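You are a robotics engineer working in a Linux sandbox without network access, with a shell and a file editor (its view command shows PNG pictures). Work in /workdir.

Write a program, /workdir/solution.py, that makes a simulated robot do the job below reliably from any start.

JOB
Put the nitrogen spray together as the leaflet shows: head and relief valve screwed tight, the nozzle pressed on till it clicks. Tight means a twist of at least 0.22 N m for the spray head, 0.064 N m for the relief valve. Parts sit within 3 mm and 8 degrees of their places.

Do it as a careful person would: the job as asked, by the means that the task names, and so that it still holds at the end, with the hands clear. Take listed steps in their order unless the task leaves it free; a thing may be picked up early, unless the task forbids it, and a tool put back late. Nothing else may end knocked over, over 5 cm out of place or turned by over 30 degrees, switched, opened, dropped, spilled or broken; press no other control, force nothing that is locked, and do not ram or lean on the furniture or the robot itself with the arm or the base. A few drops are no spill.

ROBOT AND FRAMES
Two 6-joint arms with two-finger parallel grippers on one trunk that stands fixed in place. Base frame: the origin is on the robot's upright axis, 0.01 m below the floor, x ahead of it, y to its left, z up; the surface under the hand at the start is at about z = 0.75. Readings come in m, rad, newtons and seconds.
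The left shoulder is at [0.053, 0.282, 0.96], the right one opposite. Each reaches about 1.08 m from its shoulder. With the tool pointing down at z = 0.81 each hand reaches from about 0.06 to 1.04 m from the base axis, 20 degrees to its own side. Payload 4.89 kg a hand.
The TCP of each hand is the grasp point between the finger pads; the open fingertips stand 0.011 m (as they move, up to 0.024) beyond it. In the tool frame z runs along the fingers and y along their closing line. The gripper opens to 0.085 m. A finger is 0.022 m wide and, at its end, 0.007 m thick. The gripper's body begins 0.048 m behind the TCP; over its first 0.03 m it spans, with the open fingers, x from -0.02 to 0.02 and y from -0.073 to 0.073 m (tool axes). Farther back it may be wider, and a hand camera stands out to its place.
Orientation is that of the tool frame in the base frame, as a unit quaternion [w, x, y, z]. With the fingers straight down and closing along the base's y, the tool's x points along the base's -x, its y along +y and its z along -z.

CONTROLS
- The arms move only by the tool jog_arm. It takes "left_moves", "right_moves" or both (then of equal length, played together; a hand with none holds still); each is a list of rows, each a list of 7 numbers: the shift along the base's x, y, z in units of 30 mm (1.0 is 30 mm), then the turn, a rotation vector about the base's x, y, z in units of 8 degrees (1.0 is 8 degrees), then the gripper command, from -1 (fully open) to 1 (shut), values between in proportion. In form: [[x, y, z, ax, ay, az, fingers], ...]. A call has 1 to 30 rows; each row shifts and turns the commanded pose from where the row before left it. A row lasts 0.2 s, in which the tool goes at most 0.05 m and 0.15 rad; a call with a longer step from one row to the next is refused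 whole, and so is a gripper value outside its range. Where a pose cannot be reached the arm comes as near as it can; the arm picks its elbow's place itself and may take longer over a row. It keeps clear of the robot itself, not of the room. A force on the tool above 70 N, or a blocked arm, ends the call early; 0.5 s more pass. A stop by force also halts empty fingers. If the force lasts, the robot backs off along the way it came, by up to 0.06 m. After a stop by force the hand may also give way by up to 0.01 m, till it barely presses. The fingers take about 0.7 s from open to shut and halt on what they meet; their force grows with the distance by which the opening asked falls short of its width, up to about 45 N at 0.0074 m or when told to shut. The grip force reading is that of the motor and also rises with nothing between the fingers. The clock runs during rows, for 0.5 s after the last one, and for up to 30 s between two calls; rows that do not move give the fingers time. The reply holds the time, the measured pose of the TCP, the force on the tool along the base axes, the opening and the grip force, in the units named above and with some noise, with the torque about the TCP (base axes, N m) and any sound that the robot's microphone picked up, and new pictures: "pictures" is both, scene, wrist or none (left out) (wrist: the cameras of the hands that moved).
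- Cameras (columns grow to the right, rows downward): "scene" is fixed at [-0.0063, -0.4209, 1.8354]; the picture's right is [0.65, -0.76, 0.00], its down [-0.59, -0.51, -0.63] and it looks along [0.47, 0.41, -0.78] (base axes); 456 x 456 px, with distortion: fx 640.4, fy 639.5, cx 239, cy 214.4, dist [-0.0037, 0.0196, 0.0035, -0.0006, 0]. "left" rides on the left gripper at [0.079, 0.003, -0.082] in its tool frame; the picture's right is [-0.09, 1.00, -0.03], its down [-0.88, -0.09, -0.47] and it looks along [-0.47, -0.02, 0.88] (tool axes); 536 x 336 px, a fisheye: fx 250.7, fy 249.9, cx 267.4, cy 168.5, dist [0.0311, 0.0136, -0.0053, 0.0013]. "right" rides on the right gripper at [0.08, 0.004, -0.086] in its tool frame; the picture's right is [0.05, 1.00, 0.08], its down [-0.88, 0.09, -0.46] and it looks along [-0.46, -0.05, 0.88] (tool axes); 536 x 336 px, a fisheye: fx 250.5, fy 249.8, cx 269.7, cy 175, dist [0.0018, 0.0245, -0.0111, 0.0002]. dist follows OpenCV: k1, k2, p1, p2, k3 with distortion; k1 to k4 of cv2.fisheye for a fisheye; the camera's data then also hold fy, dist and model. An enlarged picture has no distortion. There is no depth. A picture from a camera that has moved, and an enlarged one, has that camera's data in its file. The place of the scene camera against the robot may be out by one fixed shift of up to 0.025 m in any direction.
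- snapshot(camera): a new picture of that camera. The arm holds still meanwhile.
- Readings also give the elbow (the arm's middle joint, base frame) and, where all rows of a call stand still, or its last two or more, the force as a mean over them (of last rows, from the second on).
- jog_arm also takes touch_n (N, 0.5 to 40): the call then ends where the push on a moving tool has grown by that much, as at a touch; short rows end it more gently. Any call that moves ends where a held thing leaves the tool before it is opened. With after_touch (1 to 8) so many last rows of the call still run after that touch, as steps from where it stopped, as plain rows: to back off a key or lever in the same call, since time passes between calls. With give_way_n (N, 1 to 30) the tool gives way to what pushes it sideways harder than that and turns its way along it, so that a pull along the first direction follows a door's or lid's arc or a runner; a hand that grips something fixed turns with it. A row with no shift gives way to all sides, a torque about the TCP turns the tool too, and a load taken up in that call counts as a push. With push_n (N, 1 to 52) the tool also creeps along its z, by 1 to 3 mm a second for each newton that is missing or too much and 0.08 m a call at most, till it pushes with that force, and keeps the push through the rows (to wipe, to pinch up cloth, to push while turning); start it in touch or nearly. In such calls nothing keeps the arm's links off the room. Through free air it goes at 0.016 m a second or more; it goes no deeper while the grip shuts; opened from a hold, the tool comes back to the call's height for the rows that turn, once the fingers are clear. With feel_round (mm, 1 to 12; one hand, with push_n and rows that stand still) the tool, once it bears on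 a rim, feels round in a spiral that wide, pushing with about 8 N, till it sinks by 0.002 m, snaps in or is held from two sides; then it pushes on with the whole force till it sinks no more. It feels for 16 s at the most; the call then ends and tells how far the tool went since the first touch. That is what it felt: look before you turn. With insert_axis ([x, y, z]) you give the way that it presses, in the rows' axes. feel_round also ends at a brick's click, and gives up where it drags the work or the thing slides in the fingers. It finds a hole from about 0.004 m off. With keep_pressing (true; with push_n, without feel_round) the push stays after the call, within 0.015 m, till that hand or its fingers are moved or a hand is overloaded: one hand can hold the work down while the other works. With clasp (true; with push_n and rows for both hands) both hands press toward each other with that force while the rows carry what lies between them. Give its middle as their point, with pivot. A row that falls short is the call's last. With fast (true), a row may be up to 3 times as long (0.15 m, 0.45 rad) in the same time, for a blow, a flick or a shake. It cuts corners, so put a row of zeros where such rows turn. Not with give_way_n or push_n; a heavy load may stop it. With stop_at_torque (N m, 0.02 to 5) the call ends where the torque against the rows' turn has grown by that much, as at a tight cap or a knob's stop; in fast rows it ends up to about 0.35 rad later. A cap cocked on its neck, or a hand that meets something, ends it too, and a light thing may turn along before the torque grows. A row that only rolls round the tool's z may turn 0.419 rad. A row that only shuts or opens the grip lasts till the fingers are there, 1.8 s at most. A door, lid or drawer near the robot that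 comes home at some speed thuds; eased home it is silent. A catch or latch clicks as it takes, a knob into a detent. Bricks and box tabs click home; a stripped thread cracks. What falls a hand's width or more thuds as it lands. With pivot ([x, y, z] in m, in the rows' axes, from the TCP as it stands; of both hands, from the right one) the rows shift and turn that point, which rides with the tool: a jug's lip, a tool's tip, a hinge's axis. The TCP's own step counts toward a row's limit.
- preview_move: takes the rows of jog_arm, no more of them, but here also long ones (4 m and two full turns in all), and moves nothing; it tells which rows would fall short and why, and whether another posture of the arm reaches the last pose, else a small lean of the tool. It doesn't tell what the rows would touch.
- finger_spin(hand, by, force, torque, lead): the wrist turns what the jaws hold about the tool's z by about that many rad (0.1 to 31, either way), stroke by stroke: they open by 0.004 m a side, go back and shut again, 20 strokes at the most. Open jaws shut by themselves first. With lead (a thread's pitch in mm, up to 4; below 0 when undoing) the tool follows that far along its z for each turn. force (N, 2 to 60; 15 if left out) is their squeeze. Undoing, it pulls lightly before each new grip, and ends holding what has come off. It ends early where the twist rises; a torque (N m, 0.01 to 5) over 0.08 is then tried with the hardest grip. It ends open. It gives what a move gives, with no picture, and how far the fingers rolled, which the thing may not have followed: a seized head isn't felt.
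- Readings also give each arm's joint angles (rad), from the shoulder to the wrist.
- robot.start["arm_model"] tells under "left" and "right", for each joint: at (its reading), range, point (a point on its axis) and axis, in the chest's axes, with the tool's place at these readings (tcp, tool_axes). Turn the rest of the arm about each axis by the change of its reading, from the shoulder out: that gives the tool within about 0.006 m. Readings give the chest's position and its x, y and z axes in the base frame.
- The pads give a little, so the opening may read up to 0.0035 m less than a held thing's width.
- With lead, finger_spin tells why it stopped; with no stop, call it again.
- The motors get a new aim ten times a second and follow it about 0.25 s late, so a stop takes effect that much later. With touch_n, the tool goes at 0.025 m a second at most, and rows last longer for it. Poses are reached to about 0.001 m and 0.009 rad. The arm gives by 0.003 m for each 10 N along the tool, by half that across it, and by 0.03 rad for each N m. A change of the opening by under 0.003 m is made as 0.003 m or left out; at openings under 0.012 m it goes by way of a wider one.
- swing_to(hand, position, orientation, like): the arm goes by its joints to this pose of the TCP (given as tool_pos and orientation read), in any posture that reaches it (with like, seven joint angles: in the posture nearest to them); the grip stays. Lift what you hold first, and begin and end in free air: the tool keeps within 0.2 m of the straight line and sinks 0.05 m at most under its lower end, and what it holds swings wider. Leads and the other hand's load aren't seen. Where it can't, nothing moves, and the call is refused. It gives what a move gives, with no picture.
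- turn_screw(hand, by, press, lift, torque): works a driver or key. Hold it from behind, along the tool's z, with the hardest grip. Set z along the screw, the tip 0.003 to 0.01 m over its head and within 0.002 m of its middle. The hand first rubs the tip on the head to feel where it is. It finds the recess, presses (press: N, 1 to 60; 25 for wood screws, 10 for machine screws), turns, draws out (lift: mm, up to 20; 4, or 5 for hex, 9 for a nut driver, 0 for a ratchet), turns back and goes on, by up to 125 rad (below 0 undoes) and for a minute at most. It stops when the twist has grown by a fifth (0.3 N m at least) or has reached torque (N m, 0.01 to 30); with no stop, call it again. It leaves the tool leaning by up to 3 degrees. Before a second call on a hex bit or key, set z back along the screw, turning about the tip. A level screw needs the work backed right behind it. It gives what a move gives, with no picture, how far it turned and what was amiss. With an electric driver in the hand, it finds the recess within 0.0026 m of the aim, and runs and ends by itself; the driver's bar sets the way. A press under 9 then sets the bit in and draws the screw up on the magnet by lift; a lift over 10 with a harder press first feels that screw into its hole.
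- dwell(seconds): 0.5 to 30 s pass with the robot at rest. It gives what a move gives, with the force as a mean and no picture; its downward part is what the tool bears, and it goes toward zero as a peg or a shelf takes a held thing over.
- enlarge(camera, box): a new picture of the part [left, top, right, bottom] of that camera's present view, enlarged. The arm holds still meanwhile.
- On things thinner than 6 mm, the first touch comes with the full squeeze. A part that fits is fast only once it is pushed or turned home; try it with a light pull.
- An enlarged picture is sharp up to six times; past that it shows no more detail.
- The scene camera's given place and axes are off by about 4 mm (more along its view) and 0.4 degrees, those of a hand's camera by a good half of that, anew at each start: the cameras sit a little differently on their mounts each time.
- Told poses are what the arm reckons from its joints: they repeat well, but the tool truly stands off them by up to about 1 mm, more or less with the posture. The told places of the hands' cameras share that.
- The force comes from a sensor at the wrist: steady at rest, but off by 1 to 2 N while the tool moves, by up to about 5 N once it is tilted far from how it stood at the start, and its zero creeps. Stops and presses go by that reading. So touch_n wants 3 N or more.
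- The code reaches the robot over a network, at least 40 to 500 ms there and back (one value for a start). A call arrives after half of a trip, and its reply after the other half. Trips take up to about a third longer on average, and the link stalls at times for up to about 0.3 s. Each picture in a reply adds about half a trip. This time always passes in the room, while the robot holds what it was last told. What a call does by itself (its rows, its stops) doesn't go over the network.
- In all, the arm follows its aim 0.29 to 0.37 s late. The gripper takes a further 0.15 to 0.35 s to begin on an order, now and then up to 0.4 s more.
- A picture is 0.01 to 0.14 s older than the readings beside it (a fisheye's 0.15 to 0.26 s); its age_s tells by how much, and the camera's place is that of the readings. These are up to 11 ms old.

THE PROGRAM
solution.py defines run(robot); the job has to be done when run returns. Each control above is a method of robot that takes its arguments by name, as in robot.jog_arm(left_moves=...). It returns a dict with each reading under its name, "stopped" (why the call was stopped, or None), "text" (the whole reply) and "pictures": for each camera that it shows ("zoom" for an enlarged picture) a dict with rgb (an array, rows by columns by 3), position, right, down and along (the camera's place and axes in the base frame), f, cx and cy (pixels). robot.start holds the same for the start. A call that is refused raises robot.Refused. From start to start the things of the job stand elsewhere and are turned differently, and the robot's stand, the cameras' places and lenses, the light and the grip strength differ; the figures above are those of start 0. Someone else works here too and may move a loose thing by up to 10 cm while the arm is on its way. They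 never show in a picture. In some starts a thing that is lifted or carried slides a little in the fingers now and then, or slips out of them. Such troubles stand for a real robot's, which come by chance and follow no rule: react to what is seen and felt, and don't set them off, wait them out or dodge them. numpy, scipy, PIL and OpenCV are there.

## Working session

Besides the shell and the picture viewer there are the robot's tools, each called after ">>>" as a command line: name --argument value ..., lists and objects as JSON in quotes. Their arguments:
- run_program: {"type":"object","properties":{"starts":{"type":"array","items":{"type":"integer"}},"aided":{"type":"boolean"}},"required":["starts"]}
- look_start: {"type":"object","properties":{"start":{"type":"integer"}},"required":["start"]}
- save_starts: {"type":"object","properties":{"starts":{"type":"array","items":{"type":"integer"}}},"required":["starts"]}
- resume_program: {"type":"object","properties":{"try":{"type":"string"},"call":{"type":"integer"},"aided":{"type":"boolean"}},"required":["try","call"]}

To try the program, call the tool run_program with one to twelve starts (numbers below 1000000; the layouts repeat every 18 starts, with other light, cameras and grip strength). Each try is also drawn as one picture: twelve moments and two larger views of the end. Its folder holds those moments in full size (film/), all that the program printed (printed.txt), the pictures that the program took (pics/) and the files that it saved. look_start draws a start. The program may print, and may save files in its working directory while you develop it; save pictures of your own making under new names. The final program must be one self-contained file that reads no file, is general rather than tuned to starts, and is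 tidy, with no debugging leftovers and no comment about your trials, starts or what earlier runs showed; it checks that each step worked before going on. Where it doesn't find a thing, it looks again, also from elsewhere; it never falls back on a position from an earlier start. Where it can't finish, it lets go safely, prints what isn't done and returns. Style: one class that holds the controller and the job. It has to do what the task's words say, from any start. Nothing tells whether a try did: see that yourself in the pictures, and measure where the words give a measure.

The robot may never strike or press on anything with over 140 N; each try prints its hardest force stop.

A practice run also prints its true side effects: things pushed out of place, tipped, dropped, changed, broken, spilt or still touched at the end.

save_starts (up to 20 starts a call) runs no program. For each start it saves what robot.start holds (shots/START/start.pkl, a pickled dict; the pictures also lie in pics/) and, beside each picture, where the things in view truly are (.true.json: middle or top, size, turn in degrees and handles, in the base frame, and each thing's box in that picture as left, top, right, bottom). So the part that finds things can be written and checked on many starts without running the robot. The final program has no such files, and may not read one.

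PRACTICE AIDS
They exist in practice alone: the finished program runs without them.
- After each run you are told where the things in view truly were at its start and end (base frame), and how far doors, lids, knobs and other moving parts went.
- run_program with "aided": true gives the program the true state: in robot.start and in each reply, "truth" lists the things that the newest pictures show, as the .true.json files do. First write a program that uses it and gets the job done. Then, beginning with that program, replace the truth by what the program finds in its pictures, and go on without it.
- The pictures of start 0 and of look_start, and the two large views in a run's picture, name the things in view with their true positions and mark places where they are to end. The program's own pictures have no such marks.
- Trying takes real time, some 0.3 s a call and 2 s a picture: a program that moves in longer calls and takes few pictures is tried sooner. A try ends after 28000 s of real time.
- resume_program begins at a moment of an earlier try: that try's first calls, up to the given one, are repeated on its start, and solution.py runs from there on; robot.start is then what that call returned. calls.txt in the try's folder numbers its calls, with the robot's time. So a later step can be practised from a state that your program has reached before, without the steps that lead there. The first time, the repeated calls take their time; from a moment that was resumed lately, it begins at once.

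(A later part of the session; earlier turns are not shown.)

```bash
cd /workdir; cat dev/m2.py dev/m3.py
```

```text
    # ---------------------------------------------------------------- pictures

    def zoom(self, hand, point, size):
        """A view from the hand's camera round a point, about size metres wide."""
        lens = self.arms[hand].lens
        ray = placed(inv(self.tool(hand) @ self.arms[hand].mount), point)
        middle = [lens["cx"], lens["cy"]] + lens["f"] * unit(ray[:2]) * np.arctan2(norm(ray[:2]), ray[2])
        limit = np.array(lens["rgb"].shape[1::-1])
        half = int(np.clip(lens["f"] * np.arctan(size / 2 / norm(ray)), 43, limit.min() / 2))
        left, top = np.clip(middle.astype(int) - half, 0, limit - 2 * half).tolist()
        picture = self.call("enlarge", camera=hand, box=[left, top, left + 2 * half, top + 2 * half])["pictures"]["zoom"]
        near = [each for each in HANDS if each == hand or norm(self.tool(each)[:3, 3] - point) < 0.2]
        return Record(
            hand=hand, camera=camera_pose(picture), f=picture["f"], middle=np.array([picture["cx"], picture["cy"]]),
            rgb=cv2.GaussianBlur(np.float32(picture["rgb"]), (0, 0), 0.8), tints={},
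            grippers=[piece(placed(self.tool(each), corners)).faces
                      for each in near for corners in hand_boxes(self.width(each))])

    def viewpoints(self, hand, point, distance, rises=(72, 55, 38), ignore=()):
        """Tool poses from which the camera looks at the point, their lines of sight, and how cramped each line is."""
        sights = directions(12, rises)
        steps = np.linspace(0.015, distance, 40)[:, None]
        ray = point + steps[..., None] * sights
        room = np.minimum(self.gap(ray, ignore), self.arm_gap(OTHER[hand], ray)) / np.minimum(steps / 2, 0.025)
        cramped = 1 - np.clip(room.min(axis=0), -0.5, 1)
        axes = axes_of(-directions(6, (70, 52, 35))[:, None], heading(angles(12))).reshape(-1, 3, 3)
        local = -sights @ axes
        inward = np.arctan2(-local[..., 0], local[..., 2])
        which, sight = np.nonzero((inward > radians(2)) & (inward < radians(21)) & (abs(local[..., 1]) < 0.42))
        poses = pose_of(point + distance * sights[sight] - axes[which] @ self.arms[hand].mount[:3, 3], axes[which])
        usable = (self.posture(hand, poses).slack > 0.05) & (poses[:, 2, 3] > self.floor + 0.11)
        return poses[usable], sights[sight][usable], cramped[sight][usable]

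    def look_round(self, hand, point, size, ignore=()):
        """Close views of a point from three sides."""
        poses, sights, cramped = self.viewpoints(hand, point, 0.23, ignore=ignore)
        penalty, views = 3 * cramped + self.random.uniform(0, 0.2, len(poses)), []
        for _ in range(3):
            index = self.go_to_best(hand, poses, self.effort(hand, poses) + penalty)
            if index is None:
                break
            views.append(self.zoom(hand, point, size))
            penalty += 8 * np.maximum(0.75 - norm(sights - sights[index]), 0)
        return views

    def balance_white(self, hand, views):
        """Takes the brighter half of wide views, which is table, for neutral."""
        colours = np.vstack([view.rgb[::6, ::6].reshape(-1, 3) for view in views]) + 1
        colours = colours[colours.max(axis=1) < 250]
        colours = colours[colours.sum(axis=1) > np.median(colours.sum(axis=1))]
        self.arms[hand].white = np.median(colours / colours.mean(axis=1, keepdims=True), axis=0)

    def tint(self, view, name):
        """How much each pixel has the named colour, from 0 to 1."""
        if name not in view.tints:
            red, green, blue = np.moveaxis(np.log(view.rgb / self.arms[view.hand].white + 12), -1, 0)
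            warm, yellow, bright = red - green, green - blue, np.maximum(np.maximum(red, green), blue)
            measure = {
                "brass": lambda: np.minimum(yellow - 0.3, 0.4 + 0.2 * yellow - warm),
                "red": lambda: warm - 0.25 * np.maximum(yellow, 0) - 0.33,
                "blue": lambda: -1.5 * (yellow + 0.4 * warm + 0.38),
                "board": lambda: -3 * (yellow + warm + 0.16),
                "dark": lambda: (np.percentile(bright[::4, ::4], 60) - bright - 0.6) / 3,
            }[name]()
            view.tints[name] = np.float32(np.clip(0.5 + 2 * measure, 0, 1))
        return view.tints[name]

    def eye(self, view):
        return view.camera @ self.arms[view.hand].correction

    def project(self, view, points):
        eye = self.eye(view)
        ray = (points - eye[:3, 3]) @ eye[:3, :3]
        return view.middle + view.f * ray[..., :2] / np.maximum(ray[..., 2:], 1e-3)

    def rays(self, view, pixels):
        return unit(np.insert((pixels - view.middle) / view.f, 2, 1, axis=-1) @ self.eye(view)[:3, :3].T)

    def sees(self, view, points, ignore=()):
        """Whether each point is in the picture, clear of the grippers and of the things not to be ignored."""
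        pixels, eye = self.project(view, points), self.eye(view)[:3, 3]
        seen = ((pixels > 3) & (pixels < np.array(view.rgb.shape[1::-1]) - 4)).all(axis=1)
        for faces in view.grippers:
            seen[seen] = ~hidden_by(faces, eye, points[seen])
        ray = points[seen] + np.geomspace(0.003, 0.13, 12)[:, None, None] * unit(eye - points[seen])
        seen[seen] = self.gap(ray, ignore).min(axis=0) > -0.001
        return seen

    def vote(self, views, points, tint, ignore=()):
        """Per view and point: 1 where the picture has the tint there, 0 where not, NaN where it is not seen."""
        votes = np.full((len(views), len(points)), np.nan)
        for row, view in zip(votes, views):
            seen = self.sees(view, points, ignore)
            column, line = np.round(self.project(view, points[seen])).astype(int).T
            row[seen] = self.tint(view, tint)[line, column] > 0.5
        return votes

    def clouds(self, views, tint, low, high, step, radius, ignore=()):
        """Clusters of the cells between two corners that have the tint in the views; the densest first."""
        cells = [np.zeros((0, 3))]
        for view in views:
            eye = self.eye(view)[:3, 3]
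            far = norm((low + high) / 2 - eye)
            skip = max(1, int(0.8 * step * view.f / far))
            rays = self.rays(view, skip * np.argwhere(self.tint(view, tint)[::skip, ::skip] > 0.5)[:, ::-1])
            for distance in np.arange(0.05, far + norm(high - low) / 2, step):
                points = eye + distance * rays
                cells.append(points[((points > low) & (points < high)).all(axis=1)])
        shape = ((high - low) / step).astype(int) + 1
        numbers = np.unique(np.ravel_multi_index(((np.vstack(cells) - low) / step).astype(int).T, shape))
        cells = low + step * (np.column_stack(np.unravel_index(numbers, shape)) + 0.5)
        cells = cells[sum(ndimage.map_coordinates(self.tint(view, tint), self.project(view, cells).T[::-1], order=0) > 0.5
                          for view in views) >= 2]
        votes = self.vote(views, cells, tint, ignore)
        needed = np.maximum(2, 0.7 * np.isfinite(votes).sum(axis=0))
        cells = cells[(np.nansum(votes, axis=0) >= needed) & (self.gap(cells, ignore) > 0.002)]
        while len(cells) > 5:
            some = cells[::1 + len(cells) // 500]
            centre = some[KDTree(some).query_ball_point(some, radius, return_length=True).argmax()]
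            for _ in range(3):
                cloud = cells[norm(cells - centre) < radius]
                centre = cloud.mean(axis=0)
            yield cloud
            cells = cells[norm(cells - centre) > radius + 0.015]

    # ---------------------------------------------------------------- fitting shapes to pictures

    def whole(self, name):
        return [name, *self.fitted] if name == "canister" else [name]

    def outline(self, view, name, pose, count=None):
        """Per piece, of the first count: its tint, visible points of its outline and their normals in the picture."""
        eye = placed(inv(pose), self.eye(view)[:3, 3]) / self.scale
        pieces, points, normals, owners = self.shapes[name][:count], [], [], []
        for index, part in enumerate(pieces):
            if part.outlined:
                pixels = self.project(view, placed(pose, self.scale * part.points))
                loop = cv2.convexHull(np.float32(pixels), returnPoints=False)[:, 0]
                loop = np.append(loop, loop[0])
                sides = np.diff(pixels[loop], axis=0)
                length = np.append(0, np.cumsum(norm(sides)))
                stops = np.linspace(0, length[-1], int(np.clip(length[-1] / 6, 8, 80)) + 2)[1:-1]
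                points += [np.stack([np.interp(stops, length, part.points[loop, k]) for k in range(3)], axis=1)]
                normals += [unit(sides[np.searchsorted(length, stops) - 1] @ [[0, -1], [1, 0]])]
                owners += [index] * len(stops)
        points, normals, owners = np.vstack(points), np.vstack(normals), np.array(owners)
        seen = self.sees(view, placed(pose, self.scale * points), self.whole(name))
        for index, part in enumerate(pieces):
            if part.faces is not None:
                others = seen & (owners != index)
                seen[others] = ~hidden_by(part.faces, eye, points[others])
        return [(pieces[index].tint, self.scale * points[seen & (owners == index)], normals[seen & (owners == index)])
                for index in np.unique(owners[seen])]

    def edges(self, view, outline, pose, reach):
        """Rows of outline point, normal, the picture's edge along that normal, and its weight: 0 if there is none."""
        rows = [np.zeros((0, 7))]
        for tint, points, normals in outline:
            span = int(np.clip(reach * view.f / norm(placed(pose, points[0]) - view.camera[:3, 3]), 4, 100))
            steps = np.arange(-span - 1, span + 2)
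            pixels = self.project(view, placed(pose, points))
            across = pixels[:, None] + steps[:, None] * normals[:, None]
            aside = 1.5 * (normals @ [[0, 1], [-1, 0]])[:, None]
            colour = sum(sample(view.rgb, across + k * aside) for k in (-1, 0, 1)) / 3
            strength = norm(colour[:, 2:] - colour[:, :-2]) / (norm(colour.mean(axis=1))[:, None] + 40)
            if tint:
                amount = sample(self.tint(view, tint), across)
                fall = ndimage.uniform_filter1d(amount[:, :-2] - amount[:, 2:], 5, axis=1)
                strength = (strength + 0.5 * fall) * np.clip(fall / 0.06, 0, 1)
            best = 1 + (strength * np.exp(-(steps[1:-1] / span) ** 2))[:, 1:-1].argmax(axis=1)
            before, peak, after = (strength[np.arange(len(best)), best + k] for k in (-1, 0, 1))
            fine = np.clip((after - before) / np.maximum(4 * peak - 2 * before - 2 * after, 1e-6), -1, 1)
            rows.append(np.column_stack([points, normals, dot(normals, pixels) + best - span + fine,
                                         (peak > 0.035) * (1.0 if tint else 0.4)]))
        return np.vstack(rows)

    def misfit(self, view, pose, rows):
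        return dot(rows[:, 3:5], self.project(view, placed(pose, rows[:, :3]))) - rows[:, 5]

    def fit(self, name, pose, views, freedom=ANY_WAY, reaches=(4, 3, 2, 1.2, 0.7, 0, 0), count=None):
        """Moves the pose till the outline lies on the pictures' edges, sought within each reach (mm) in turn.

        Gives the pose and its match: the share of the outline that lies on edges.
        """
        for turn, reach in enumerate(reaches):
            if turn % 3 == 0:
                outlines = [self.outline(view, name, pose, count) for view in views]
            found = [self.edges(view, outline, pose, reach / 1000) for view, outline in zip(views, outlines)]
            trust, pivot = np.vstack(found)[:, 6], self.middle(name, pose)
            if np.count_nonzero(trust) < 8:
                return Record(pose=pose, match=0.0)
            errors, slopes = [], []
            for view, rows in zip(views, found):
                errors += [self.misfit(view, pose, rows)]
                pull = np.column_stack([self.misfit(view, shifted(pose, 1e-5 * e), rows) - errors[-1] for e in (X, Y, Z)])
                slopes += [1e5 * np.hstack([pull, np.cross(placed(pose, rows[:, :3]) - pivot, pull) / 0.02])]
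            errors, slopes, step = np.concatenate(errors), np.vstack(slopes) @ freedom.T, np.zeros(len(freedom))
            for _ in range(4):
                weights = trust / (1 + ((errors + slopes @ step) / max(1.0, 1.5 * reach)) ** 2)
                step = -np.linalg.solve(slopes.T * weights @ slopes + 1e6 * np.eye(len(freedom)),
                                        slopes.T @ (weights * errors))
            motion = step @ freedom
            pose = pose_of(pivot + motion[:3], turned(motion[3:] / 0.02)) @ shifted(pose, -pivot)
        return Record(pose=pose, match=np.mean((trust > 0) * np.exp(-((errors + slopes @ step) / 2.5) ** 2)))

    def guesses(self, name, views, near):
        """Rough poses of a loose part, from where its colour shows near a point."""
        thing = THINGS[name]
        reach = self.metres(35 + 0.6 * thing.span)
        low, high = np.maximum(near - reach, [-9, -9, self.floor - 0.008]), near + reach
        radius = {"valve": 0.016, "nozzle": 0.016}.get(name, self.metres(0.7 * thing.span))
        clouds = self.clouds(views, thing.pieces[0].tint, low, high, 0.003 if name == "head" else 0.002, radius, [name])
        for cloud in itertools.islice(clouds, 2):
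            if name == "tube":
                a, b = cloud[self.random.integers(len(cloud), size=(2, 100))]
                on_line = norm(np.cross(cloud[:, None] - a, unit(b - a + 1e-9))) < 0.004
                lengths = [len(np.unique((cloud[on] @ unit(way) / 0.004).round())) for on, way in zip(on_line.T, b - a)]
                rod = cloud[on_line[:, np.argmax(lengths + 0.001 * on_line.sum(axis=0))]]
                centre = rod.mean(axis=0)
                longest = np.linalg.svd(rod - centre, full_matrices=False)[2][0]
                yield [pose_of(centre + tip * way, axes_of(way, X + 0.1 * Y)) for way in (longest, -longest)
                       for along in [(rod - centre) @ way] for tip in (along.min(), *along.max() - self.metres([89, 116]))]
            else:
                ways = directions(4, [65]) if name == "ring" else np.vstack([directions(10, [0]), -Z])
                poses = pose_of(cloud.mean(axis=0) - self.metres(thing.middle) * ways, axes_of(ways, X + Z))
                if name == "head":
                    level = max(self.floor - poses[0, 2, 3], 0) * Z
                    poses = np.concatenate([poses, shifted(poses[0], level + 0.011 * heading(angles(6)))])
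                yield poses

    def belief(self, name, views, fit):
        """A fit's match; less if the part would be mostly out of sight, none if it would stand inside something."""
        if name == "canister" or self.is_at_seat(name, fit.pose):
            return fit.match
        points, radii = np.hsplit(self.spheres(name, fit.pose), [3])
        seen = np.mean([self.sees(view, points, [name]) for view in views])
        room = np.minimum(self.height(points), self.gap(points, set(PARTS) - set(self.fitted))) - radii[:, 0]
        return fit.match * min(seen / 0.65, 1) * (room.min() > -0.005)

    def recognise(self, name, views, guesses, freedom=ANY_WAY):
        """The most believable fit that any of the rough poses leads to."""
        def best(fits, count):
            fits = [Record(pose=fit.pose, match=self.belief(name, views, fit)) for fit in fits]
            return sorted(fits, key=lambda fit: -fit.match)[:count]

        if name in ("head", "nozzle"):
            bodies = [self.fit(name, pose, views, reaches=(9, 7, 5, 3, 2, 1), count=1) for pose in guesses]
            start = self.middle(name, guesses[0])
            body = max(bodies, key=lambda fit: fit.match - (norm(self.middle(name, fit.pose) - start) > 0.025)).pose
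            guesses = [body, body @ pose_of(self.metres(1.9 * THINGS[name].middle * Z), axes_of(-Z, X))]
        if {"head", "nozzle"} & set(self.whole(name)):
            fits = [self.fit(name, pose, views, freedom, (4, 2, 1)) for body in guesses for pose in spun(body, angles(30))]
        else:
            fits = [self.fit(name, pose, views, freedom, (7, 5, 3, 2, 1)) for pose in guesses]
        return best([self.fit(name, fit.pose, views, freedom) for fit in best(fits, 4)], 1)[0]

    # ---------------------------------------------------------------- finding things

    def overview(self, centre):
        """Wide views of the table round a point, from high up, three with each hand."""
        views = []
        for hand in HANDS:
            self.park(OTHER[hand])
            side = np.sign(self.arms[hand].base[1]) * Y
            for back, out in ((0.16, 0.15), (0.08, 0.26), (0, 0.15)):
                place = [centre[0] - back, centre[1], 1.1] + out * side
                pulls = np.arange(0, 0.3, 0.02)
                poses = pose_of(place + pulls[:, None] * unit((self.arms[hand].base - place) * (1 - Z)), axes_of(-Z, side))
                if self.go_to_best(hand, poses, pulls) is not None:
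                    views.append(self.zoom(hand, np.array([*centre[:2], 0.75]) + 0.1 * side, 0.55))
        return views

    def find_board(self, views):
        """Pose of the large blue-green patch on the table, or None."""
        for hand in {view.hand for view in views}:
            self.balance_white(hand, [view for view in views if view.hand == hand])
        cells = grid([0.4, -0.6, 0.75], [1.05, 0.6, 0.751], 0.006)[:, :, 0]
        covered = np.zeros(cells.shape[:2], bool)
        for view in views:
            board = np.float32((self.tint(view, "board") > 0.5) & (self.tint(view, "dark") < 0.6))
            covered |= cv2.remap(board, np.float32(self.project(view, cells)), None, cv2.INTER_NEAREST) > 0
        patches, count = ndimage.label(ndimage.binary_opening(covered, iterations=3))
        if count == 0:
            return None
        patch = cells[patches == 1 + np.bincount(patches.ravel())[1:].argmax()]
        middle, sides, angle = cv2.minAreaRect(np.float32(patch[:, :2]))
        if not 0.35 < max(sides) < 0.65:
            return None
        return spun(pose_of([*middle, 0.75]), radians(angle + 90 * (sides[1] > sides[0])))

    def find_bores(self, views):
        """Dark round openings high over the board, such as the canister's and the tube stand's."""
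        cells = placed(self.poses["board"], grid([-0.22, -0.17, 0.075], [0.22, 0.17, 0.145], 0.004))
        rim = 0.0135 * heading(angles(8))
        contrast = []
        for view in views:
            light = np.log(view.rgb.mean(axis=2) + 12)
            around = [sample(light, self.project(view, cells.reshape(len(cells), -1, 3) + off))
                      for off in [*rim, *(0.3 * rim[::2])]]
            step = (np.min(around[:8], axis=0) - np.max(around[8:], axis=0)).reshape(cells.shape[:3])
            contrast.append(ndimage.maximum_filter(np.clip(step, 0, 1), (3, 3, 1)))
        score, bores = ndimage.gaussian_filter(np.sqrt(contrast).mean(axis=0), 1), []
        while score.max() > 0.35 and len(bores) < 2:
            bores.append(cells[np.unravel_index(score.argmax(), score.shape)])
            score[norm((cells - bores[-1])[..., :2]) < 0.04] = 0
        return sorted(bores, key=lambda bore: -bore[2])

    def find_leaflet(self, views):
        """Half-spaces that enclose the leaning leaflet, from its print seen in pairs of pictures; or None."""
        sift, points = cv2.SIFT_create(contrastThreshold=0.02), [np.zeros((0, 3))]
        marks = [sift.detectAndCompute(cv2.convertScaleAbs(view.rgb[..., 1], alpha=160 / np.median(view.rgb)), None)
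                 for view in views]
        for pair in itertools.combinations([k for k, mark in enumerate(marks) if len(mark[0]) > 2], 2):
            matches = cv2.BFMatcher().knnMatch(marks[pair[0]][1], marks[pair[1]][1], k=2)
            matches = [(a.queryIdx, a.trainIdx) for a, b in matches if a.distance < 0.8 * b.distance]
            if matches:
                a, b = (self.rays(views[k], np.array([marks[k][0][i].pt for i in column]))
                        for k, column in zip(pair, zip(*matches)))
                first, second = (self.eye(views[k])[:3, 3] for k in pair)
                across = np.cross(a, b)
                depth = dot(np.cross(second - first, b), across) / (dot(across, across) + 1e-12)
                points.append((first + depth[:, None] * a)[abs(unit(across) @ (second - first)) < 0.004])
        points = np.vstack(points)
        local = placed(inv(self.poses["board"]), points)
        points = points[(abs(local[:, 2] - 0.16) < 0.14) & (norm(local) < 0.65) & (abs(local[:, 1]) > 0.13)]
        if len(points) < 30:
            return None
        a, b, c = points[self.random.integers(len(points), size=(3, 300))]
        near = abs(dot(points[:, None] - a, unit(np.cross(b - a, c - a) + 1e-9 * Z))) < 0.005
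        points = points[near[:, near.sum(axis=0).argmax()]]
        middle = points.mean(axis=0)
        normal = np.linalg.eigh(np.cov(points.T))[1][:, 0]
        normal *= np.sign(normal[2])
        if len(points) < 30 or normal[2] > 0.8:
            return None
        along = unit(np.cross(normal, Z))
        back = np.cross(along, Z)
        low, high = np.sort(points @ along)[[2, -3]]
        spare = max(LEAFLET_WIDTH - high + low, 0.03)
        top = max(self.floor + LEAFLET_HEIGHT, np.sort(points[:, 2])[-3] + 0.015)
        rear = back @ middle + (top - middle[2]) * normal[2] / norm(normal[:2]) + 0.06
        return np.array([[*normal, normal @ middle + 0.002], [*along, high + spare], [*-along, spare - low],
                         [*Z, top], [*back, rear]])

    def calibrate(self, hand, views):
        """Corrects the camera's place on the hand till its views of the canister's bore agree.

        Gives the bore's middle and the things' scale.
        """
        self.park(OTHER[hand])
        arm, canister, found = self.arms[hand], self.poses["canister"], []
        bore = self.middle("canister", canister)

        def add(view):
            fit = self.fit("canister", canister, [view], SHIFT, (10, 8, 5, 3, 1, 0, 0))
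            if fit.match > 0.7:
                found.append((view, self.edges(view, self.outline(view, "canister", fit.pose), fit.pose, 0)))
            return fit.match > 0.7

        def misfits(x):
            arm.correction = pose_of(x[:3], turned(x[3:6]))
            pose = shifted(canister, x[6:9]) @ np.diag([1 + x[9], 1 + x[9], 1, 1])
            return np.concatenate([self.misfit(view, pose, rows) * np.sqrt(60 / len(rows)) for view, rows in found]
                                  + [x[:6] * 2000])

        poses, _, cramped = self.viewpoints(hand, bore, 0.17, ignore=["canister"])
        penalty, good = 5 * cramped, 0
        for _ in range(9):
            index = self.go_to_best(hand, poses, 0.3 * self.effort(hand, poses) + penalty) if good < 5 else None
            if index is None:
                break
            good += add(self.zoom(hand, bore, 0.09))
            penalty += (poses[:, :3, :3] * poses[index, :3, :3]).sum(axis=1) @ [1, 1, 4]
        for view in views:
            if view.hand == hand:
                add(view)
        if len(found) < 4:
            raise RuntimeError(f"the {hand} camera has too few views of the canister")
        x = least_squares(misfits, np.zeros(10), loss="soft_l1").x
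        misfits(x)
        return np.append(bore + x[6:9], self.scale * (1 + x[9]))

    def note_furniture(self, views):
        """Finds board, canister and leaflet in wide views; tells whether all three were there."""
        board = self.find_board(views)
        if board is None:
            return False
        self.poses["board"] = board
        bores, leaflet = self.find_bores(views), self.find_leaflet(views)
        if len(bores) < 2 or leaflet is None:
            return False
        self.leaflet = leaflet
        board = self.fit("board", board, views, UPRIGHT, (20, 15, 10, 6, 4)).pose
        self.note("board", spun(board, pi * (placed(inv(board), bores[1])[0] > 0)))
        self.note("canister", pose_of(bores[0] - self.metres(THINGS["canister"].middle * Z)))
        return True

    def survey(self):
        """Finds everything on the table and calibrates both hand cameras."""
        for hand in HANDS:
            self.rise(hand, max(1.11 - self.tool(hand)[2, 3], 0), step=0.03, rest=3)
        ahead = np.array([0.72, 0, 0.75])
        board = self.find_board([self.zoom(hand, ahead, 1.0) for hand in HANDS])
        for aside in (0, 0.08, -0.08, 0.16, -0.16):
            views = self.overview(ahead + (aside + (0 if board is None else board[1, 3])) * Y - abs(aside) / 2 * X)
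            if self.note_furniture(views):
                break
            board = self.find_board(views)
        else:
            raise RuntimeError("the board, the canister or the leaflet was not found")
        *bore, self.scale = np.mean([self.calibrate(hand, views) for hand in HANDS[::-1]], axis=0)
        self.note("canister", pose_of(bore - self.metres(THINGS["canister"].middle * Z)))
        board = self.fit("board", self.poses["board"], views, UPRIGHT, (10, 6, 4, 0)).pose
        self.note("board", shifted(board, (self.poses["canister"] - board)[2, 3] * Z))
        leaflet = self.find_leaflet(views)
        if leaflet is not None:
            self.leaflet = leaflet
        for name in ("head", "nozzle", "valve", "tube", "ring"):
            any(self.inspect(name, place) for place in self.candidates(name, views))

    def candidates(self, name, views):
        """A few places at which wide views may show the thing, the likeliest first."""
        mark, level = name, self.floor
        if name == "canister":
            if not self.fitted:
                return self.find_bores(views)[:1]
            mark = "head" if "head" in self.fitted else "ring"
            level = self.poses[mark][2, 3]
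        low, high, step = (0.008, 0.04, 0.004) if mark == "head" else (-0.008, 0.07, 0.0025)
        clouds = self.clouds(views, THINGS[mark].pieces[0].tint, np.array([0.2, -0.75, level + low]),
                             np.array([1.15, 0.75, level + high]), step,
                             0.014 if mark == "nozzle" else self.metres(0.7 * THINGS[mark].span), self.whole(name))
        return [cloud.mean(axis=0) for cloud in itertools.islice(clouds, 3)]

    def close_views(self, name, point, margin):
        """Views round a point, by the first hand that gets two or more; wider than the thing by margin mm."""
        for hand in self.nearer_first(point):
            self.park(OTHER[hand])
            views = self.look_round(hand, point, self.metres(1.3 * THINGS[name].span + margin), self.whole(name))
            if len(views) >= 2:
                return views
        return []

    def inspect_canister(self, near):
        """Looks closely for the canister's top near a point, and notes its pose if it is there."""
        views, pose = self.close_views("canister", near, 60), self.poses["canister"]
        if not views:
            return False
        pose = self.fit("canister", shifted(pose, (near - pose[:3, 3]) * (1 - Z)), views, SLIDE, (9, 7, 5, 3)).pose
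        best = self.recognise("canister", views, [pose], SLIDE_AND_TURN if "head" in self.fitted else SLIDE)
        if best.match > GOOD_MATCH:
            self.note("canister", best.pose)
        return best.match > GOOD_MATCH

    def inspect(self, name, near, expected=None):
        """Looks closely for the thing near a point, and notes its pose if it is there."""
        if name == "canister":
            return self.inspect_canister(near)
        views, tracked = self.close_views(name, near, 60 if expected is None else 30), []
        if not views:
            return False
        if expected is not None and name != "head" and self.is_at_seat(name, expected):
            tracked = self.track_canister(views, 2)
            views = tracked or views
        best = Record(match=0.0)
        if expected is not None:
            best = self.fit(name, expected, views)
            best.match = self.belief(name, views, best)
        for guesses in self.guesses(name, views, near) if best.match < 0.6 else ():
            best = max(best, self.recognise(name, views, guesses), key=lambda fit: fit.match)
            if best.match > 0.6:
                break
        if best.match < GOOD_MATCH:
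            return False
        self.note(name, best.pose)
        if self.is_seated(name, aside=0.003 if tracked else 0.04):
            upright = pose_of(axes=axes_of(Z, best.pose[:3, 0]))
            upright = shifted(upright, self.focus(name, best.pose) - self.focus(name, upright))
            self.note(name, self.fit(name, upright, views, UPRIGHT, (1, 0, 0)).pose)
            if not tracked:
                off = (self.poses[name] - self.seat(name, "loose"))[:3, 3]
                self.note("canister", shifted(self.poses["canister"], off * (1 - Z)))
        return True

    def search(self, name):
        """Finds a thing whose place is not known, looking ever wider."""
        centre = self.poses.get(name, self.poses["board"])[:3, 3]
        for off in ([0, 0, 0], [0.05, 0.05, 0], [0.05, 0.3, 0], [0.05, -0.3, 0], [-0.2, 0.2, 0], [-0.2, -0.2, 0]):
            views = self.overview(np.clip(centre + off, [0.5, -0.4, 0], [0.85, 0.4, 1]))
            if any(self.inspect(name, place) for place in self.candidates(name, views)):
                return
            centre = self.poses["board"][:3, 3]
        raise RuntimeError(f"the {name} was not found")
```

```bash
cd /workdir; cat dev/dbg.py dev/off.py dev/t1.py dev/ed.py; ls runs/041_start19; sed -n 236,262p runs/041_start19/calls.txt | cut -c1-220
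```

```text
import pickle, time, traceback
np.set_printoptions(precision=4, suppress=True, linewidth=190)
NAMES=dict(ring='sealing ring',tube='dip tube',head='spray head',valve='relief valve',nozzle='spray nozzle',canister='spray canister')
CEN=dict(ring=(0,0,2.5),tube=(0,0,58),head=(0,5.2,28),valve=(0,0,11),nozzle=(15.2,0,23.8),canister=(0,0,60.5))
LIMIT=760
def mm(v): return '['+' '.join('%.1f'%(1000*x) for x in np.ravel(v))+']'
def draw(s,v,items,size=300,txt=''):
    k=2; im=cv2.resize(np.clip(v.rgb*115/np.median(v.rgb),0,255).astype(np.uint8),None,fx=k,fy=k); A=[]
    for name,pose in items:
        r=s.edges(v,s.outline(v,name,pose),pose,0); px=(s.project(v,placed(pose,r[:,:3]))+.5)*k-.5; e=s.misfit(v,pose,r)
        for p,ok,x in zip(px,r[:,6],e): cv2.circle(im,tuple((p*8).astype(int)),20,(0,255,0) if ok and abs(x)<2 else (255,0,255),-1,cv2.LINE_AA,3)
    im=cv2.resize(im,(size,size),interpolation=cv2.INTER_AREA); cv2.putText(im,txt,(3,12),0,.45,(255,255,0)); return im
class Debug(SprayAssembly):
    def __init__(s,robot):
        super().__init__(robot); s.T={t['name']:t for t in robot.start.get('truth') or []}; s.n=0; s.V=[]; s.k=0; s.fits=[]
    def p(s,*a): print('%4d %4.0fs'%(s.n,s.reading['time_s']),*a,file=open('log.txt','a'),flush=True)
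    def state(s): return pickle.loads(pickle.dumps(s.state0()))
    def state0(s): return dict(reading={k:v for k,v in s.reading.items() if k!='pictures'},arms={h:Record(**{**vars(a),'lens':{**a.lens,'rgb':np.zeros(a.lens['rgb'].shape[:2]+(0,))}}) for h,a in s.arms.items()},scale=s.scale,poses=dict(s.poses),leaflet=s.leaflet,solids=dict(s.solids),shapes=dict(s.shapes),fitted=dict(s.fitted),T=s.T)
    def dump(s,tag,items,st,**kw):
        s.k+=1; f='%02d_%s'%(s.k,tag); V=s.V[-6:]
        pickle.dump(dict(st=st,views=[{**vars(v),'tints':{},'camera':v.cam0,'rgb':cv2.imencode('.jpg',v.rgb.round().astype(np.uint8),[1,97,7,0x111111])[1]} for v in V],**kw),open(f+'.pkl','wb'))
        if V: cv2.imwrite(f+'.jpg',np.hstack([draw(s,v,items,400,f) for v in V])[...,::-1])
        return f
    def call(s,control,**a):
        r=super().call(control,**a); s.n+=1
        if s.n==LIMIT: raise RuntimeError('TEST LIMIT')
        for t in r.get('truth') or []: s.T[t['name']]=t
        if s.trace is not None: s.trace.append((-np.degrees(turn_between(s.t0,s.tool(s.th))[2]),r[s.th+'_wrist_torque'][2]))
        if r['stopped'] and 'as much as was asked' not in r['stopped'] and 'torque grew' not in r['stopped']: s.p('STOP',r['stopped'][:110])
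        ex=[l for l in r['text'].split('\n') if not l.startswith(('left','right','chest','time_s','taken')) and 'times; it has' not in l and 'stops so far' not in l and l!=r['stopped']]
        if ex: s.p('TEXT',ex)
        return r
    def zoom(s,*a):
        v=super().zoom(*a); v.cam0=v.camera; s.V.append(v); return v
    def fit(s,name,*a,**k):
        f=super().fit(name,*a,**k); s.fits.append((name,f,len(a)<4 and not k)); return f
    def err(s,name,pose):
        t=s.T.get(NAMES[name]); o='at %s ax %s'%(pose[:3,3].round(3),pose[:3,2].round(2))
        return o+(' err %s tilt %s'%(mm(placed(pose,s.metres(CEN[name]))-t['centre']),t['tilt']) if t else '')
    def st(s,h,tag=''):
        r=s.reading; s.p(tag,s.tool(h)[:3,3],'yaw %.1f'%np.degrees(bearing(s.tool(h)[:3,0])),'F',r[h+'_contact_force'],'T',r[h+'_wrist_torque'],'w',r[h+'_gripper_width'],r[h+'_finger_force'])
    def overview(s,c):
        s.V=[]; r=super().overview(c); s.p('overview',len(r),s.dump('overview',[],s.state())); return r
    def calibrate(s,h,views):
        r=super().calibrate(h,views); t=s.T.get('spray canister'); s.p('cal',h,r,t and mm(r[:3]-[*t['centre'][:2],t['foot_top_z'][1]]),mm(s.arms[h].correction[:3,3])); return r
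    def inspect(s,name,near,expected=None):
        s.V=[]; s.fits=[]; st=s.state(); r=super().inspect(name,near,expected)
        F=sorted([f for n,f,full in s.fits if full and n==name],key=lambda f:-f.match)
        f=s.dump('inspect_'+name,[(name,F[0].pose)] if F else [],st,name=name,near=near,expected=expected)
        alt=[g.match for g in F if g.pose[:3,2]@F[0].pose[:3,2]<.8]
        s.p(f,r,*(['m %.2f alt %.2f'%(F[0].match,max(alt+[0])),s.err(name,F[0].pose)] if F else ['nothing near',near])); return r
    def route(s,h,g):
        r=super().route(h,g)
        if r is None: s.p('no route',h,g[:3,3],s.clearance(h,np.array([s.tool(h),g])))
        return r
    def pick(s,name,way):
        s.V=[]; s.fits=[]; st=s.state(); p0=s.poses[name]; r=super().pick(name,way); F=max([f for n,f,_ in s.fits if n==name],key=lambda f:f.match)
        s.p(s.dump('pick_'+name,[(name,F.pose)],st,way=way),r,way.hand,'tilt %.0f cam %.1f open %.0f'%(np.degrees(np.arcsin(-way.hold[2,2])),way.hold[2,0],way.opening*1000),'m %.2f'%F.match,'moved',mm((F.pose-p0)[:3,3]),'w',s.width(way.hand),s.reading[way.hand+'_finger_force']); return r
    def take_aim(s,h):
        s.V=[]; s.fits=[]; st=pickle.loads(pickle.dumps(s.state())); n=s.arms[h].held; p0=s.held_pose(h); c0=s.poses['canister']; r=super().take_aim(h); p=s.held_pose(h)
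        s.p(s.dump('aim_'+n,[(n,p),('canister',s.poses['canister'])],st,hand=h),r,'can',[round(float(f.match),2) for k,f,_ in s.fits if k=='canister'],mm((s.poses['canister']-c0)[:2,3]),'part',[round(float(f.match),2) for k,f,full in s.fits if k==n and full],mm((p-p0)[:3,3]@s.tool(h)[:3,:3]),'%.1fdeg'%np.degrees(norm(turn_between(p,p0)))); return r
    def rise(s,h,by,**o):
        r=super().rise(h,by,**o); n=s.arms[h].held
        if by<0 and n and 'touch_n' in o: s.p('  touch' if r else '  no touch',n,mm((s.held_pose(h)-s.seat(n,'loose'))[:3,3]))
        return r
    def put_down(s,h):
        n=s.arms[h].held; super().put_down(h); s.p('put down',n,s.poses[n][:3,3])
    def mount(s,n):
        super().mount(n); s.p('MOUNTED',n,mm((s.poses[n]-s.seat(n,'loose'))[:3,3]),'cpu %.0f'%time.process_time()); pickle.dump(s.state(),open('state_%d.pkl'%s.n,'wb'))

    def run_down(s,h,thread,angle,free):
        a=s.tool(h); r0=s.posture(h,a[None]).roll[0]; r=super().run_down(h,thread,angle,free); b=s.tool(h)
        s.p('  run',h,r,'%.0f of %.0f'%(np.degrees(s.posture(h,b[None]).roll[0]-r0),np.degrees(angle)),'z %.1f'%((a[2,3]-s.floor)/s.scale*1000),mm((b-a)[:3,3]),'F',s.reading[h+'_contact_force'],'T',s.reading[h+'_wrist_torque'],'w',s.width(h)); return r
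    def tighten(s,h,thread,angle,free,m):
        s.trace=[]; s.th=h; s.t0=s.tool(h); r=super().tighten(h,thread,angle,free,m); T=s.trace; s.trace=None
        s.p('  tighten %.3f'%r,'zero %.3f'%free.torque,' '.join('%.0f'%(100*(t-free.torque)) for a,t in T),'%.0fdeg'%T[-1][0],'F',s.reading[h+'_contact_force'],mm((s.tool(h)-s.t0)[:3,3])); return r
    trace=None
    def is_home(s,n):
        r=super().is_home(n); s.p('HOME',n,r,mm((s.poses[n]-s.seat(n,'home'))[:3,3]),'%.1f'%np.degrees(turn_between(s.poses[n],s.seat(n,'home'))[2])); s.tr('canister','head',n) if n!='head' else s.tr('canister',n); return r
    def fit_part(s,n):
        super().fit_part(n); s.p('DONE',n); pickle.dump(s.state(),open('state_%d.pkl'%s.n,'wb'))
    def press(s,n):
        s.p('press: off %.0f'%np.degrees(turn_between(s.poses[n],s.seat(n,'home'))[2])); r=super().press(n); s.p('pressed',r); return r
    def track_canister(s,views,needed=1):
        c0=s.poses['canister']; k=len(s.fits); r=super().track_canister(views,needed); c=s.poses['canister']
        if len(views)==1 and not s.arms[views[0].hand].held:
            s.V=views; t=s.T.get('spray canister')
            s.p('  ',s.dump('track',[('canister',c)],s.state()),[round(float(f.match),2) for _,f,_ in s.fits[k:]],mm((c-c0)[:2,3]),'%.1fdeg'%np.degrees(turn_between(c0,c)[2]),t and (t['yaw'],t['tilt']))
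        return r
    def lower_to(s,h,g):
        r=super().lower_to(h,g); d=(s.tool(h)-g)[:3,3]
        if not r or norm(d)>.0012: s.p('  lower',r,mm(d),s.reading[h+'_contact_force'])
        return r
    def shove(s,n):
        mv=s.move
        def move(h,*a,**k):
            if k.get('touch_n')==8: s.st(h,'  shove %s from h=%.1f z=%s'%(n,1000*s.pad_height(s.tool(h)[None],0)[0],s.tool(h)[:3,2].round(2)))
            r=mv(h,*a,**k)
            if k.get('touch_n')==8:
                s.st(h,'  shove to '+r[:70]); s.V=[]; s.zoom(h,s.tool(h)[:3,3],.1); s.dump('shove_'+n,[],s.state())
            return r
        s.move=move; super().shove(n); del s.move
    def close_on(s,h,w):
        r=super().close_on(h,w); F=s.reading[h+'_contact_force']
        if not r or norm(np.array(F))>7: s.p('  close',r,'%.1f'%(w*1000),s.width(h),F)
        return r
    def restore(s,f):
        d=pickle.load(open('/workdir/runs/'+f,'rb')); st=d.get('st',d)
        for k in 'arms scale poses leaflet solids shapes fitted'.split(): setattr(s,k,st[k])
        return d
    def tr(s,*ns):
        s.p('  TRUE',*['%s %s yaw %s tilt %s %s|'%(n,t['centre'],t['yaw'],t['tilt'],t['foot_top_z']) for n in ns for t in [s.T.get(NAMES[n])] if t])
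def resumed(robot,f):
    st=int(f.split('start')[1].split('/')[0]); real=robot.start
    first=pickle.load(open('/workdir/shots/%d/start.pkl'%(st%18),'rb'))
    s=Debug(Record(start=first)); s.robot=robot; s.reading.update(real); s.T={}; return s,s.restore(f)

import glob,sys
def load(pat):
    f=glob.glob('/workdir/runs/'+pat+'*.pkl')[0][14:]; st=int(f.split('start')[1].split('/')[0])
    s=Debug(Record(start=pickle.load(open('/workdir/shots/%d/start.pkl'%(st%18),'rb')))); d=s.restore(f); S=d.get('st',d); s.reading.update(S['reading']); s.T=S['T']
    V=[Record(**{**v,'rgb':np.float32(cv2.imdecode(v['rgb'],1))}) for v in d.get('views',[])]
    return s,V,d
def tile(ims,n,f='a'):
    ims=list(ims)
    while len(ims)%n: ims.append(ims[0]*0)
    cv2.imwrite(f'/workdir/view/{f}.png',np.vstack([np.hstack(ims[i:i+n]) for i in range(0,len(ims),n)])[...,::-1])
class Mock:
    """kinematic stand-in: no vision"""
    Refused=KeyboardInterrupt
    def __init__(m,s): m.s=s; m.turn=0
    def jog_arm(m,**a):
        s=m.s; h='left' if 'left_moves' in a else 'right'; P=s.tool(h); r=dict(stopped=None,text='left',time_s=s.reading['time_s']+1)
        for row in a[h+'_moves']:
            assert norm(np.array(row[:3]))*.03<.05 and norm(np.array(row[3:6]))*radians(8)<.15,row
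            P=pose_of(P[:3,3]+.03*np.array(row[:3]),turned(radians(8)*np.array(row[3:6]))@P[:3,:3])
            if 'push_n' in a: m.turn-=row[5]*8
            if 'stop_at_torque' in a and m.turn>700: r['stopped']='torque grew'; break
        q=Rotation.from_matrix(P[:3,:3]).as_quat(); w=(1-row[6])/2*.085
        r.update({h+'_tool_pos':P[:3,3],h+'_orientation':[q[3],*q[:3]],h+'_gripper_width':w or m.w,h+'_contact_force':[0,0,a.get('push_n',0)],h+'_wrist_torque':[0,0,max(m.turn-700,0)*.02*(w==0)]})
        if a.get('push_n')==35: r['text']='heard: snap'; r[h+'_tool_pos']=P[:3,3]-.0062*Z
        return r
def mocked(s):
    m=s.robot=Mock(s); s.zoom=lambda *a: Record(hand=a[0]); s.dump=lambda *a,**k:''; s.track_canister=lambda v,n=1:v
    def fit(n,p,*a,**k): f=Record(pose=p,match=.9); s.fits.append((n,f,True)); return f
    s.fit=fit; s.belief=lambda *a:.9; s.close_views=lambda *a:[1,2]; co=s.close_on
    def close_on(h,w): m.w=w; return co(h,w)
    pd=s.put_down
    def put_down(h): n=s.arms[h].held; pd(h); s.note(n,shifted(s.poses[n],.006*Z))
    s.put_down=put_down; s.close_on=close_on; s.p=lambda *a: print(s.n,*[str(x)[:150] for x in a]); s.tr=lambda *a:0; s.state=lambda:0
    return m

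def run(robot):
    s=Debug(robot)
    try: s.assemble()
    except Exception: s.p(traceback.format_exc(limit=-2)); print(traceback.format_exc(limit=-2))
    s.p('END cpu %.0f'%time.process_time())
def sub(f,a,b,n=1):
    f='/workdir/dev/'+f+'.py'; s=open(f).read(); assert s.count(a)==n,(f,a,s.count(a)); open(f,'w').write(s.replace(a,b))
def redef(f,name,new):
    import re
    f='/workdir/dev/'+f+'.py'; s=open(f).read()
    m=re.search(r'^( *)def '+name+r'\(.*?(?=^\1(def |# -|@|[A-Z#])|\Z)',s,re.S|re.M); assert m,name
    tail=m.group(0)[len(m.group(0).rstrip('\n')):]
    open(f,'w').write(s[:m.start()]+(new.strip('\n')+tail if new else '')+s[m.end():])
01_overview.jpg
01_overview.pkl
02_inspect_head.jpg
02_inspect_head.pkl
03_inspect_head.jpg
03_inspect_head.pkl
04_inspect_nozzle.jpg
04_inspect_nozzle.pkl
05_inspect_valve.jpg
05_inspect_valve.pkl
06_inspect_tube.jpg
06_inspect_tube.pkl
07_inspect_ring.jpg
07_inspect_ring.pkl
08_pick_ring.jpg
08_pick_ring.pkl
09_aim_ring.jpg
09_aim_ring.pkl
10_inspect_ring.jpg
10_inspect_ring.pkl
11_pick_tube.jpg
11_pick_tube.pkl
12_inspect_tube.jpg
12_inspect_tube.pkl
13_overview.jpg
13_overview.pkl
14_inspect_tube.jpg
14_inspect_tube.pkl
15_pick_tube.jpg
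15_pick_tube.pkl
16_aim_tube.jpg
16_aim_tube.pkl
17_inspect_tube.jpg
17_inspect_tube.pkl
18_pick_head.jpg
18_pick_head.pkl
19_inspect_head.jpg
19_inspect_head.pkl
20_pick_head.jpg
20_pick_head.pkl
21_inspect_head.jpg
21_inspect_head.pkl
22_overview.jpg
22_overview.pkl
23_inspect_head.jpg
23_inspect_head.pkl
24_pick_head.jpg
24_pick_head.pkl
25_aim_head.jpg
25_aim_head.pkl
26_aim_head.jpg
26_aim_head.pkl
27_inspect_head.jpg
27_inspect_head.pkl
28_inspect_head.jpg
28_inspect_head.pkl
29_inspect_head.jpg
29_inspect_head.pkl
30_inspect_head.jpg
30_inspect_head.pkl
31_inspect_head.jpg
31_inspect_head.pkl
calls.txt
film
film.png
log.txt
pics
printed.txt
solution.py
state_105.pkl
state_168.pkl
state_250.pkl
state_259.pkl
state_268.pkl
state_277.pkl
236 547.9 s jog_arm
237 548.1 s enlarge
238 548.4 s enlarge
239 549.9 s jog_arm
240 552.0 s jog_arm
241 554.9 s jog_arm
242 556.2 s jog_arm
243 558.0 s jog_arm
244 560.4 s jog_arm
245 560.7 s enlarge
246 564.9 s jog_arm
247 565.1 s enlarge
248 569.3 s jog_arm
249 573.4 s jog_arm
250 573.6 s enlarge
251 575.5 s jog_arm
252 576.6 s jog_arm
253 578.4 s jog_arm
254 580.9 s jog_arm
255 581.1 s enlarge
256 584.6 s jog_arm
257 584.8 s enlarge
258 590.0 s jog_arm
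259 590.2 s enlarge
260 591.8 s jog_arm
261 592.8 s jog_arm
262 594.7 s jog_arm
```

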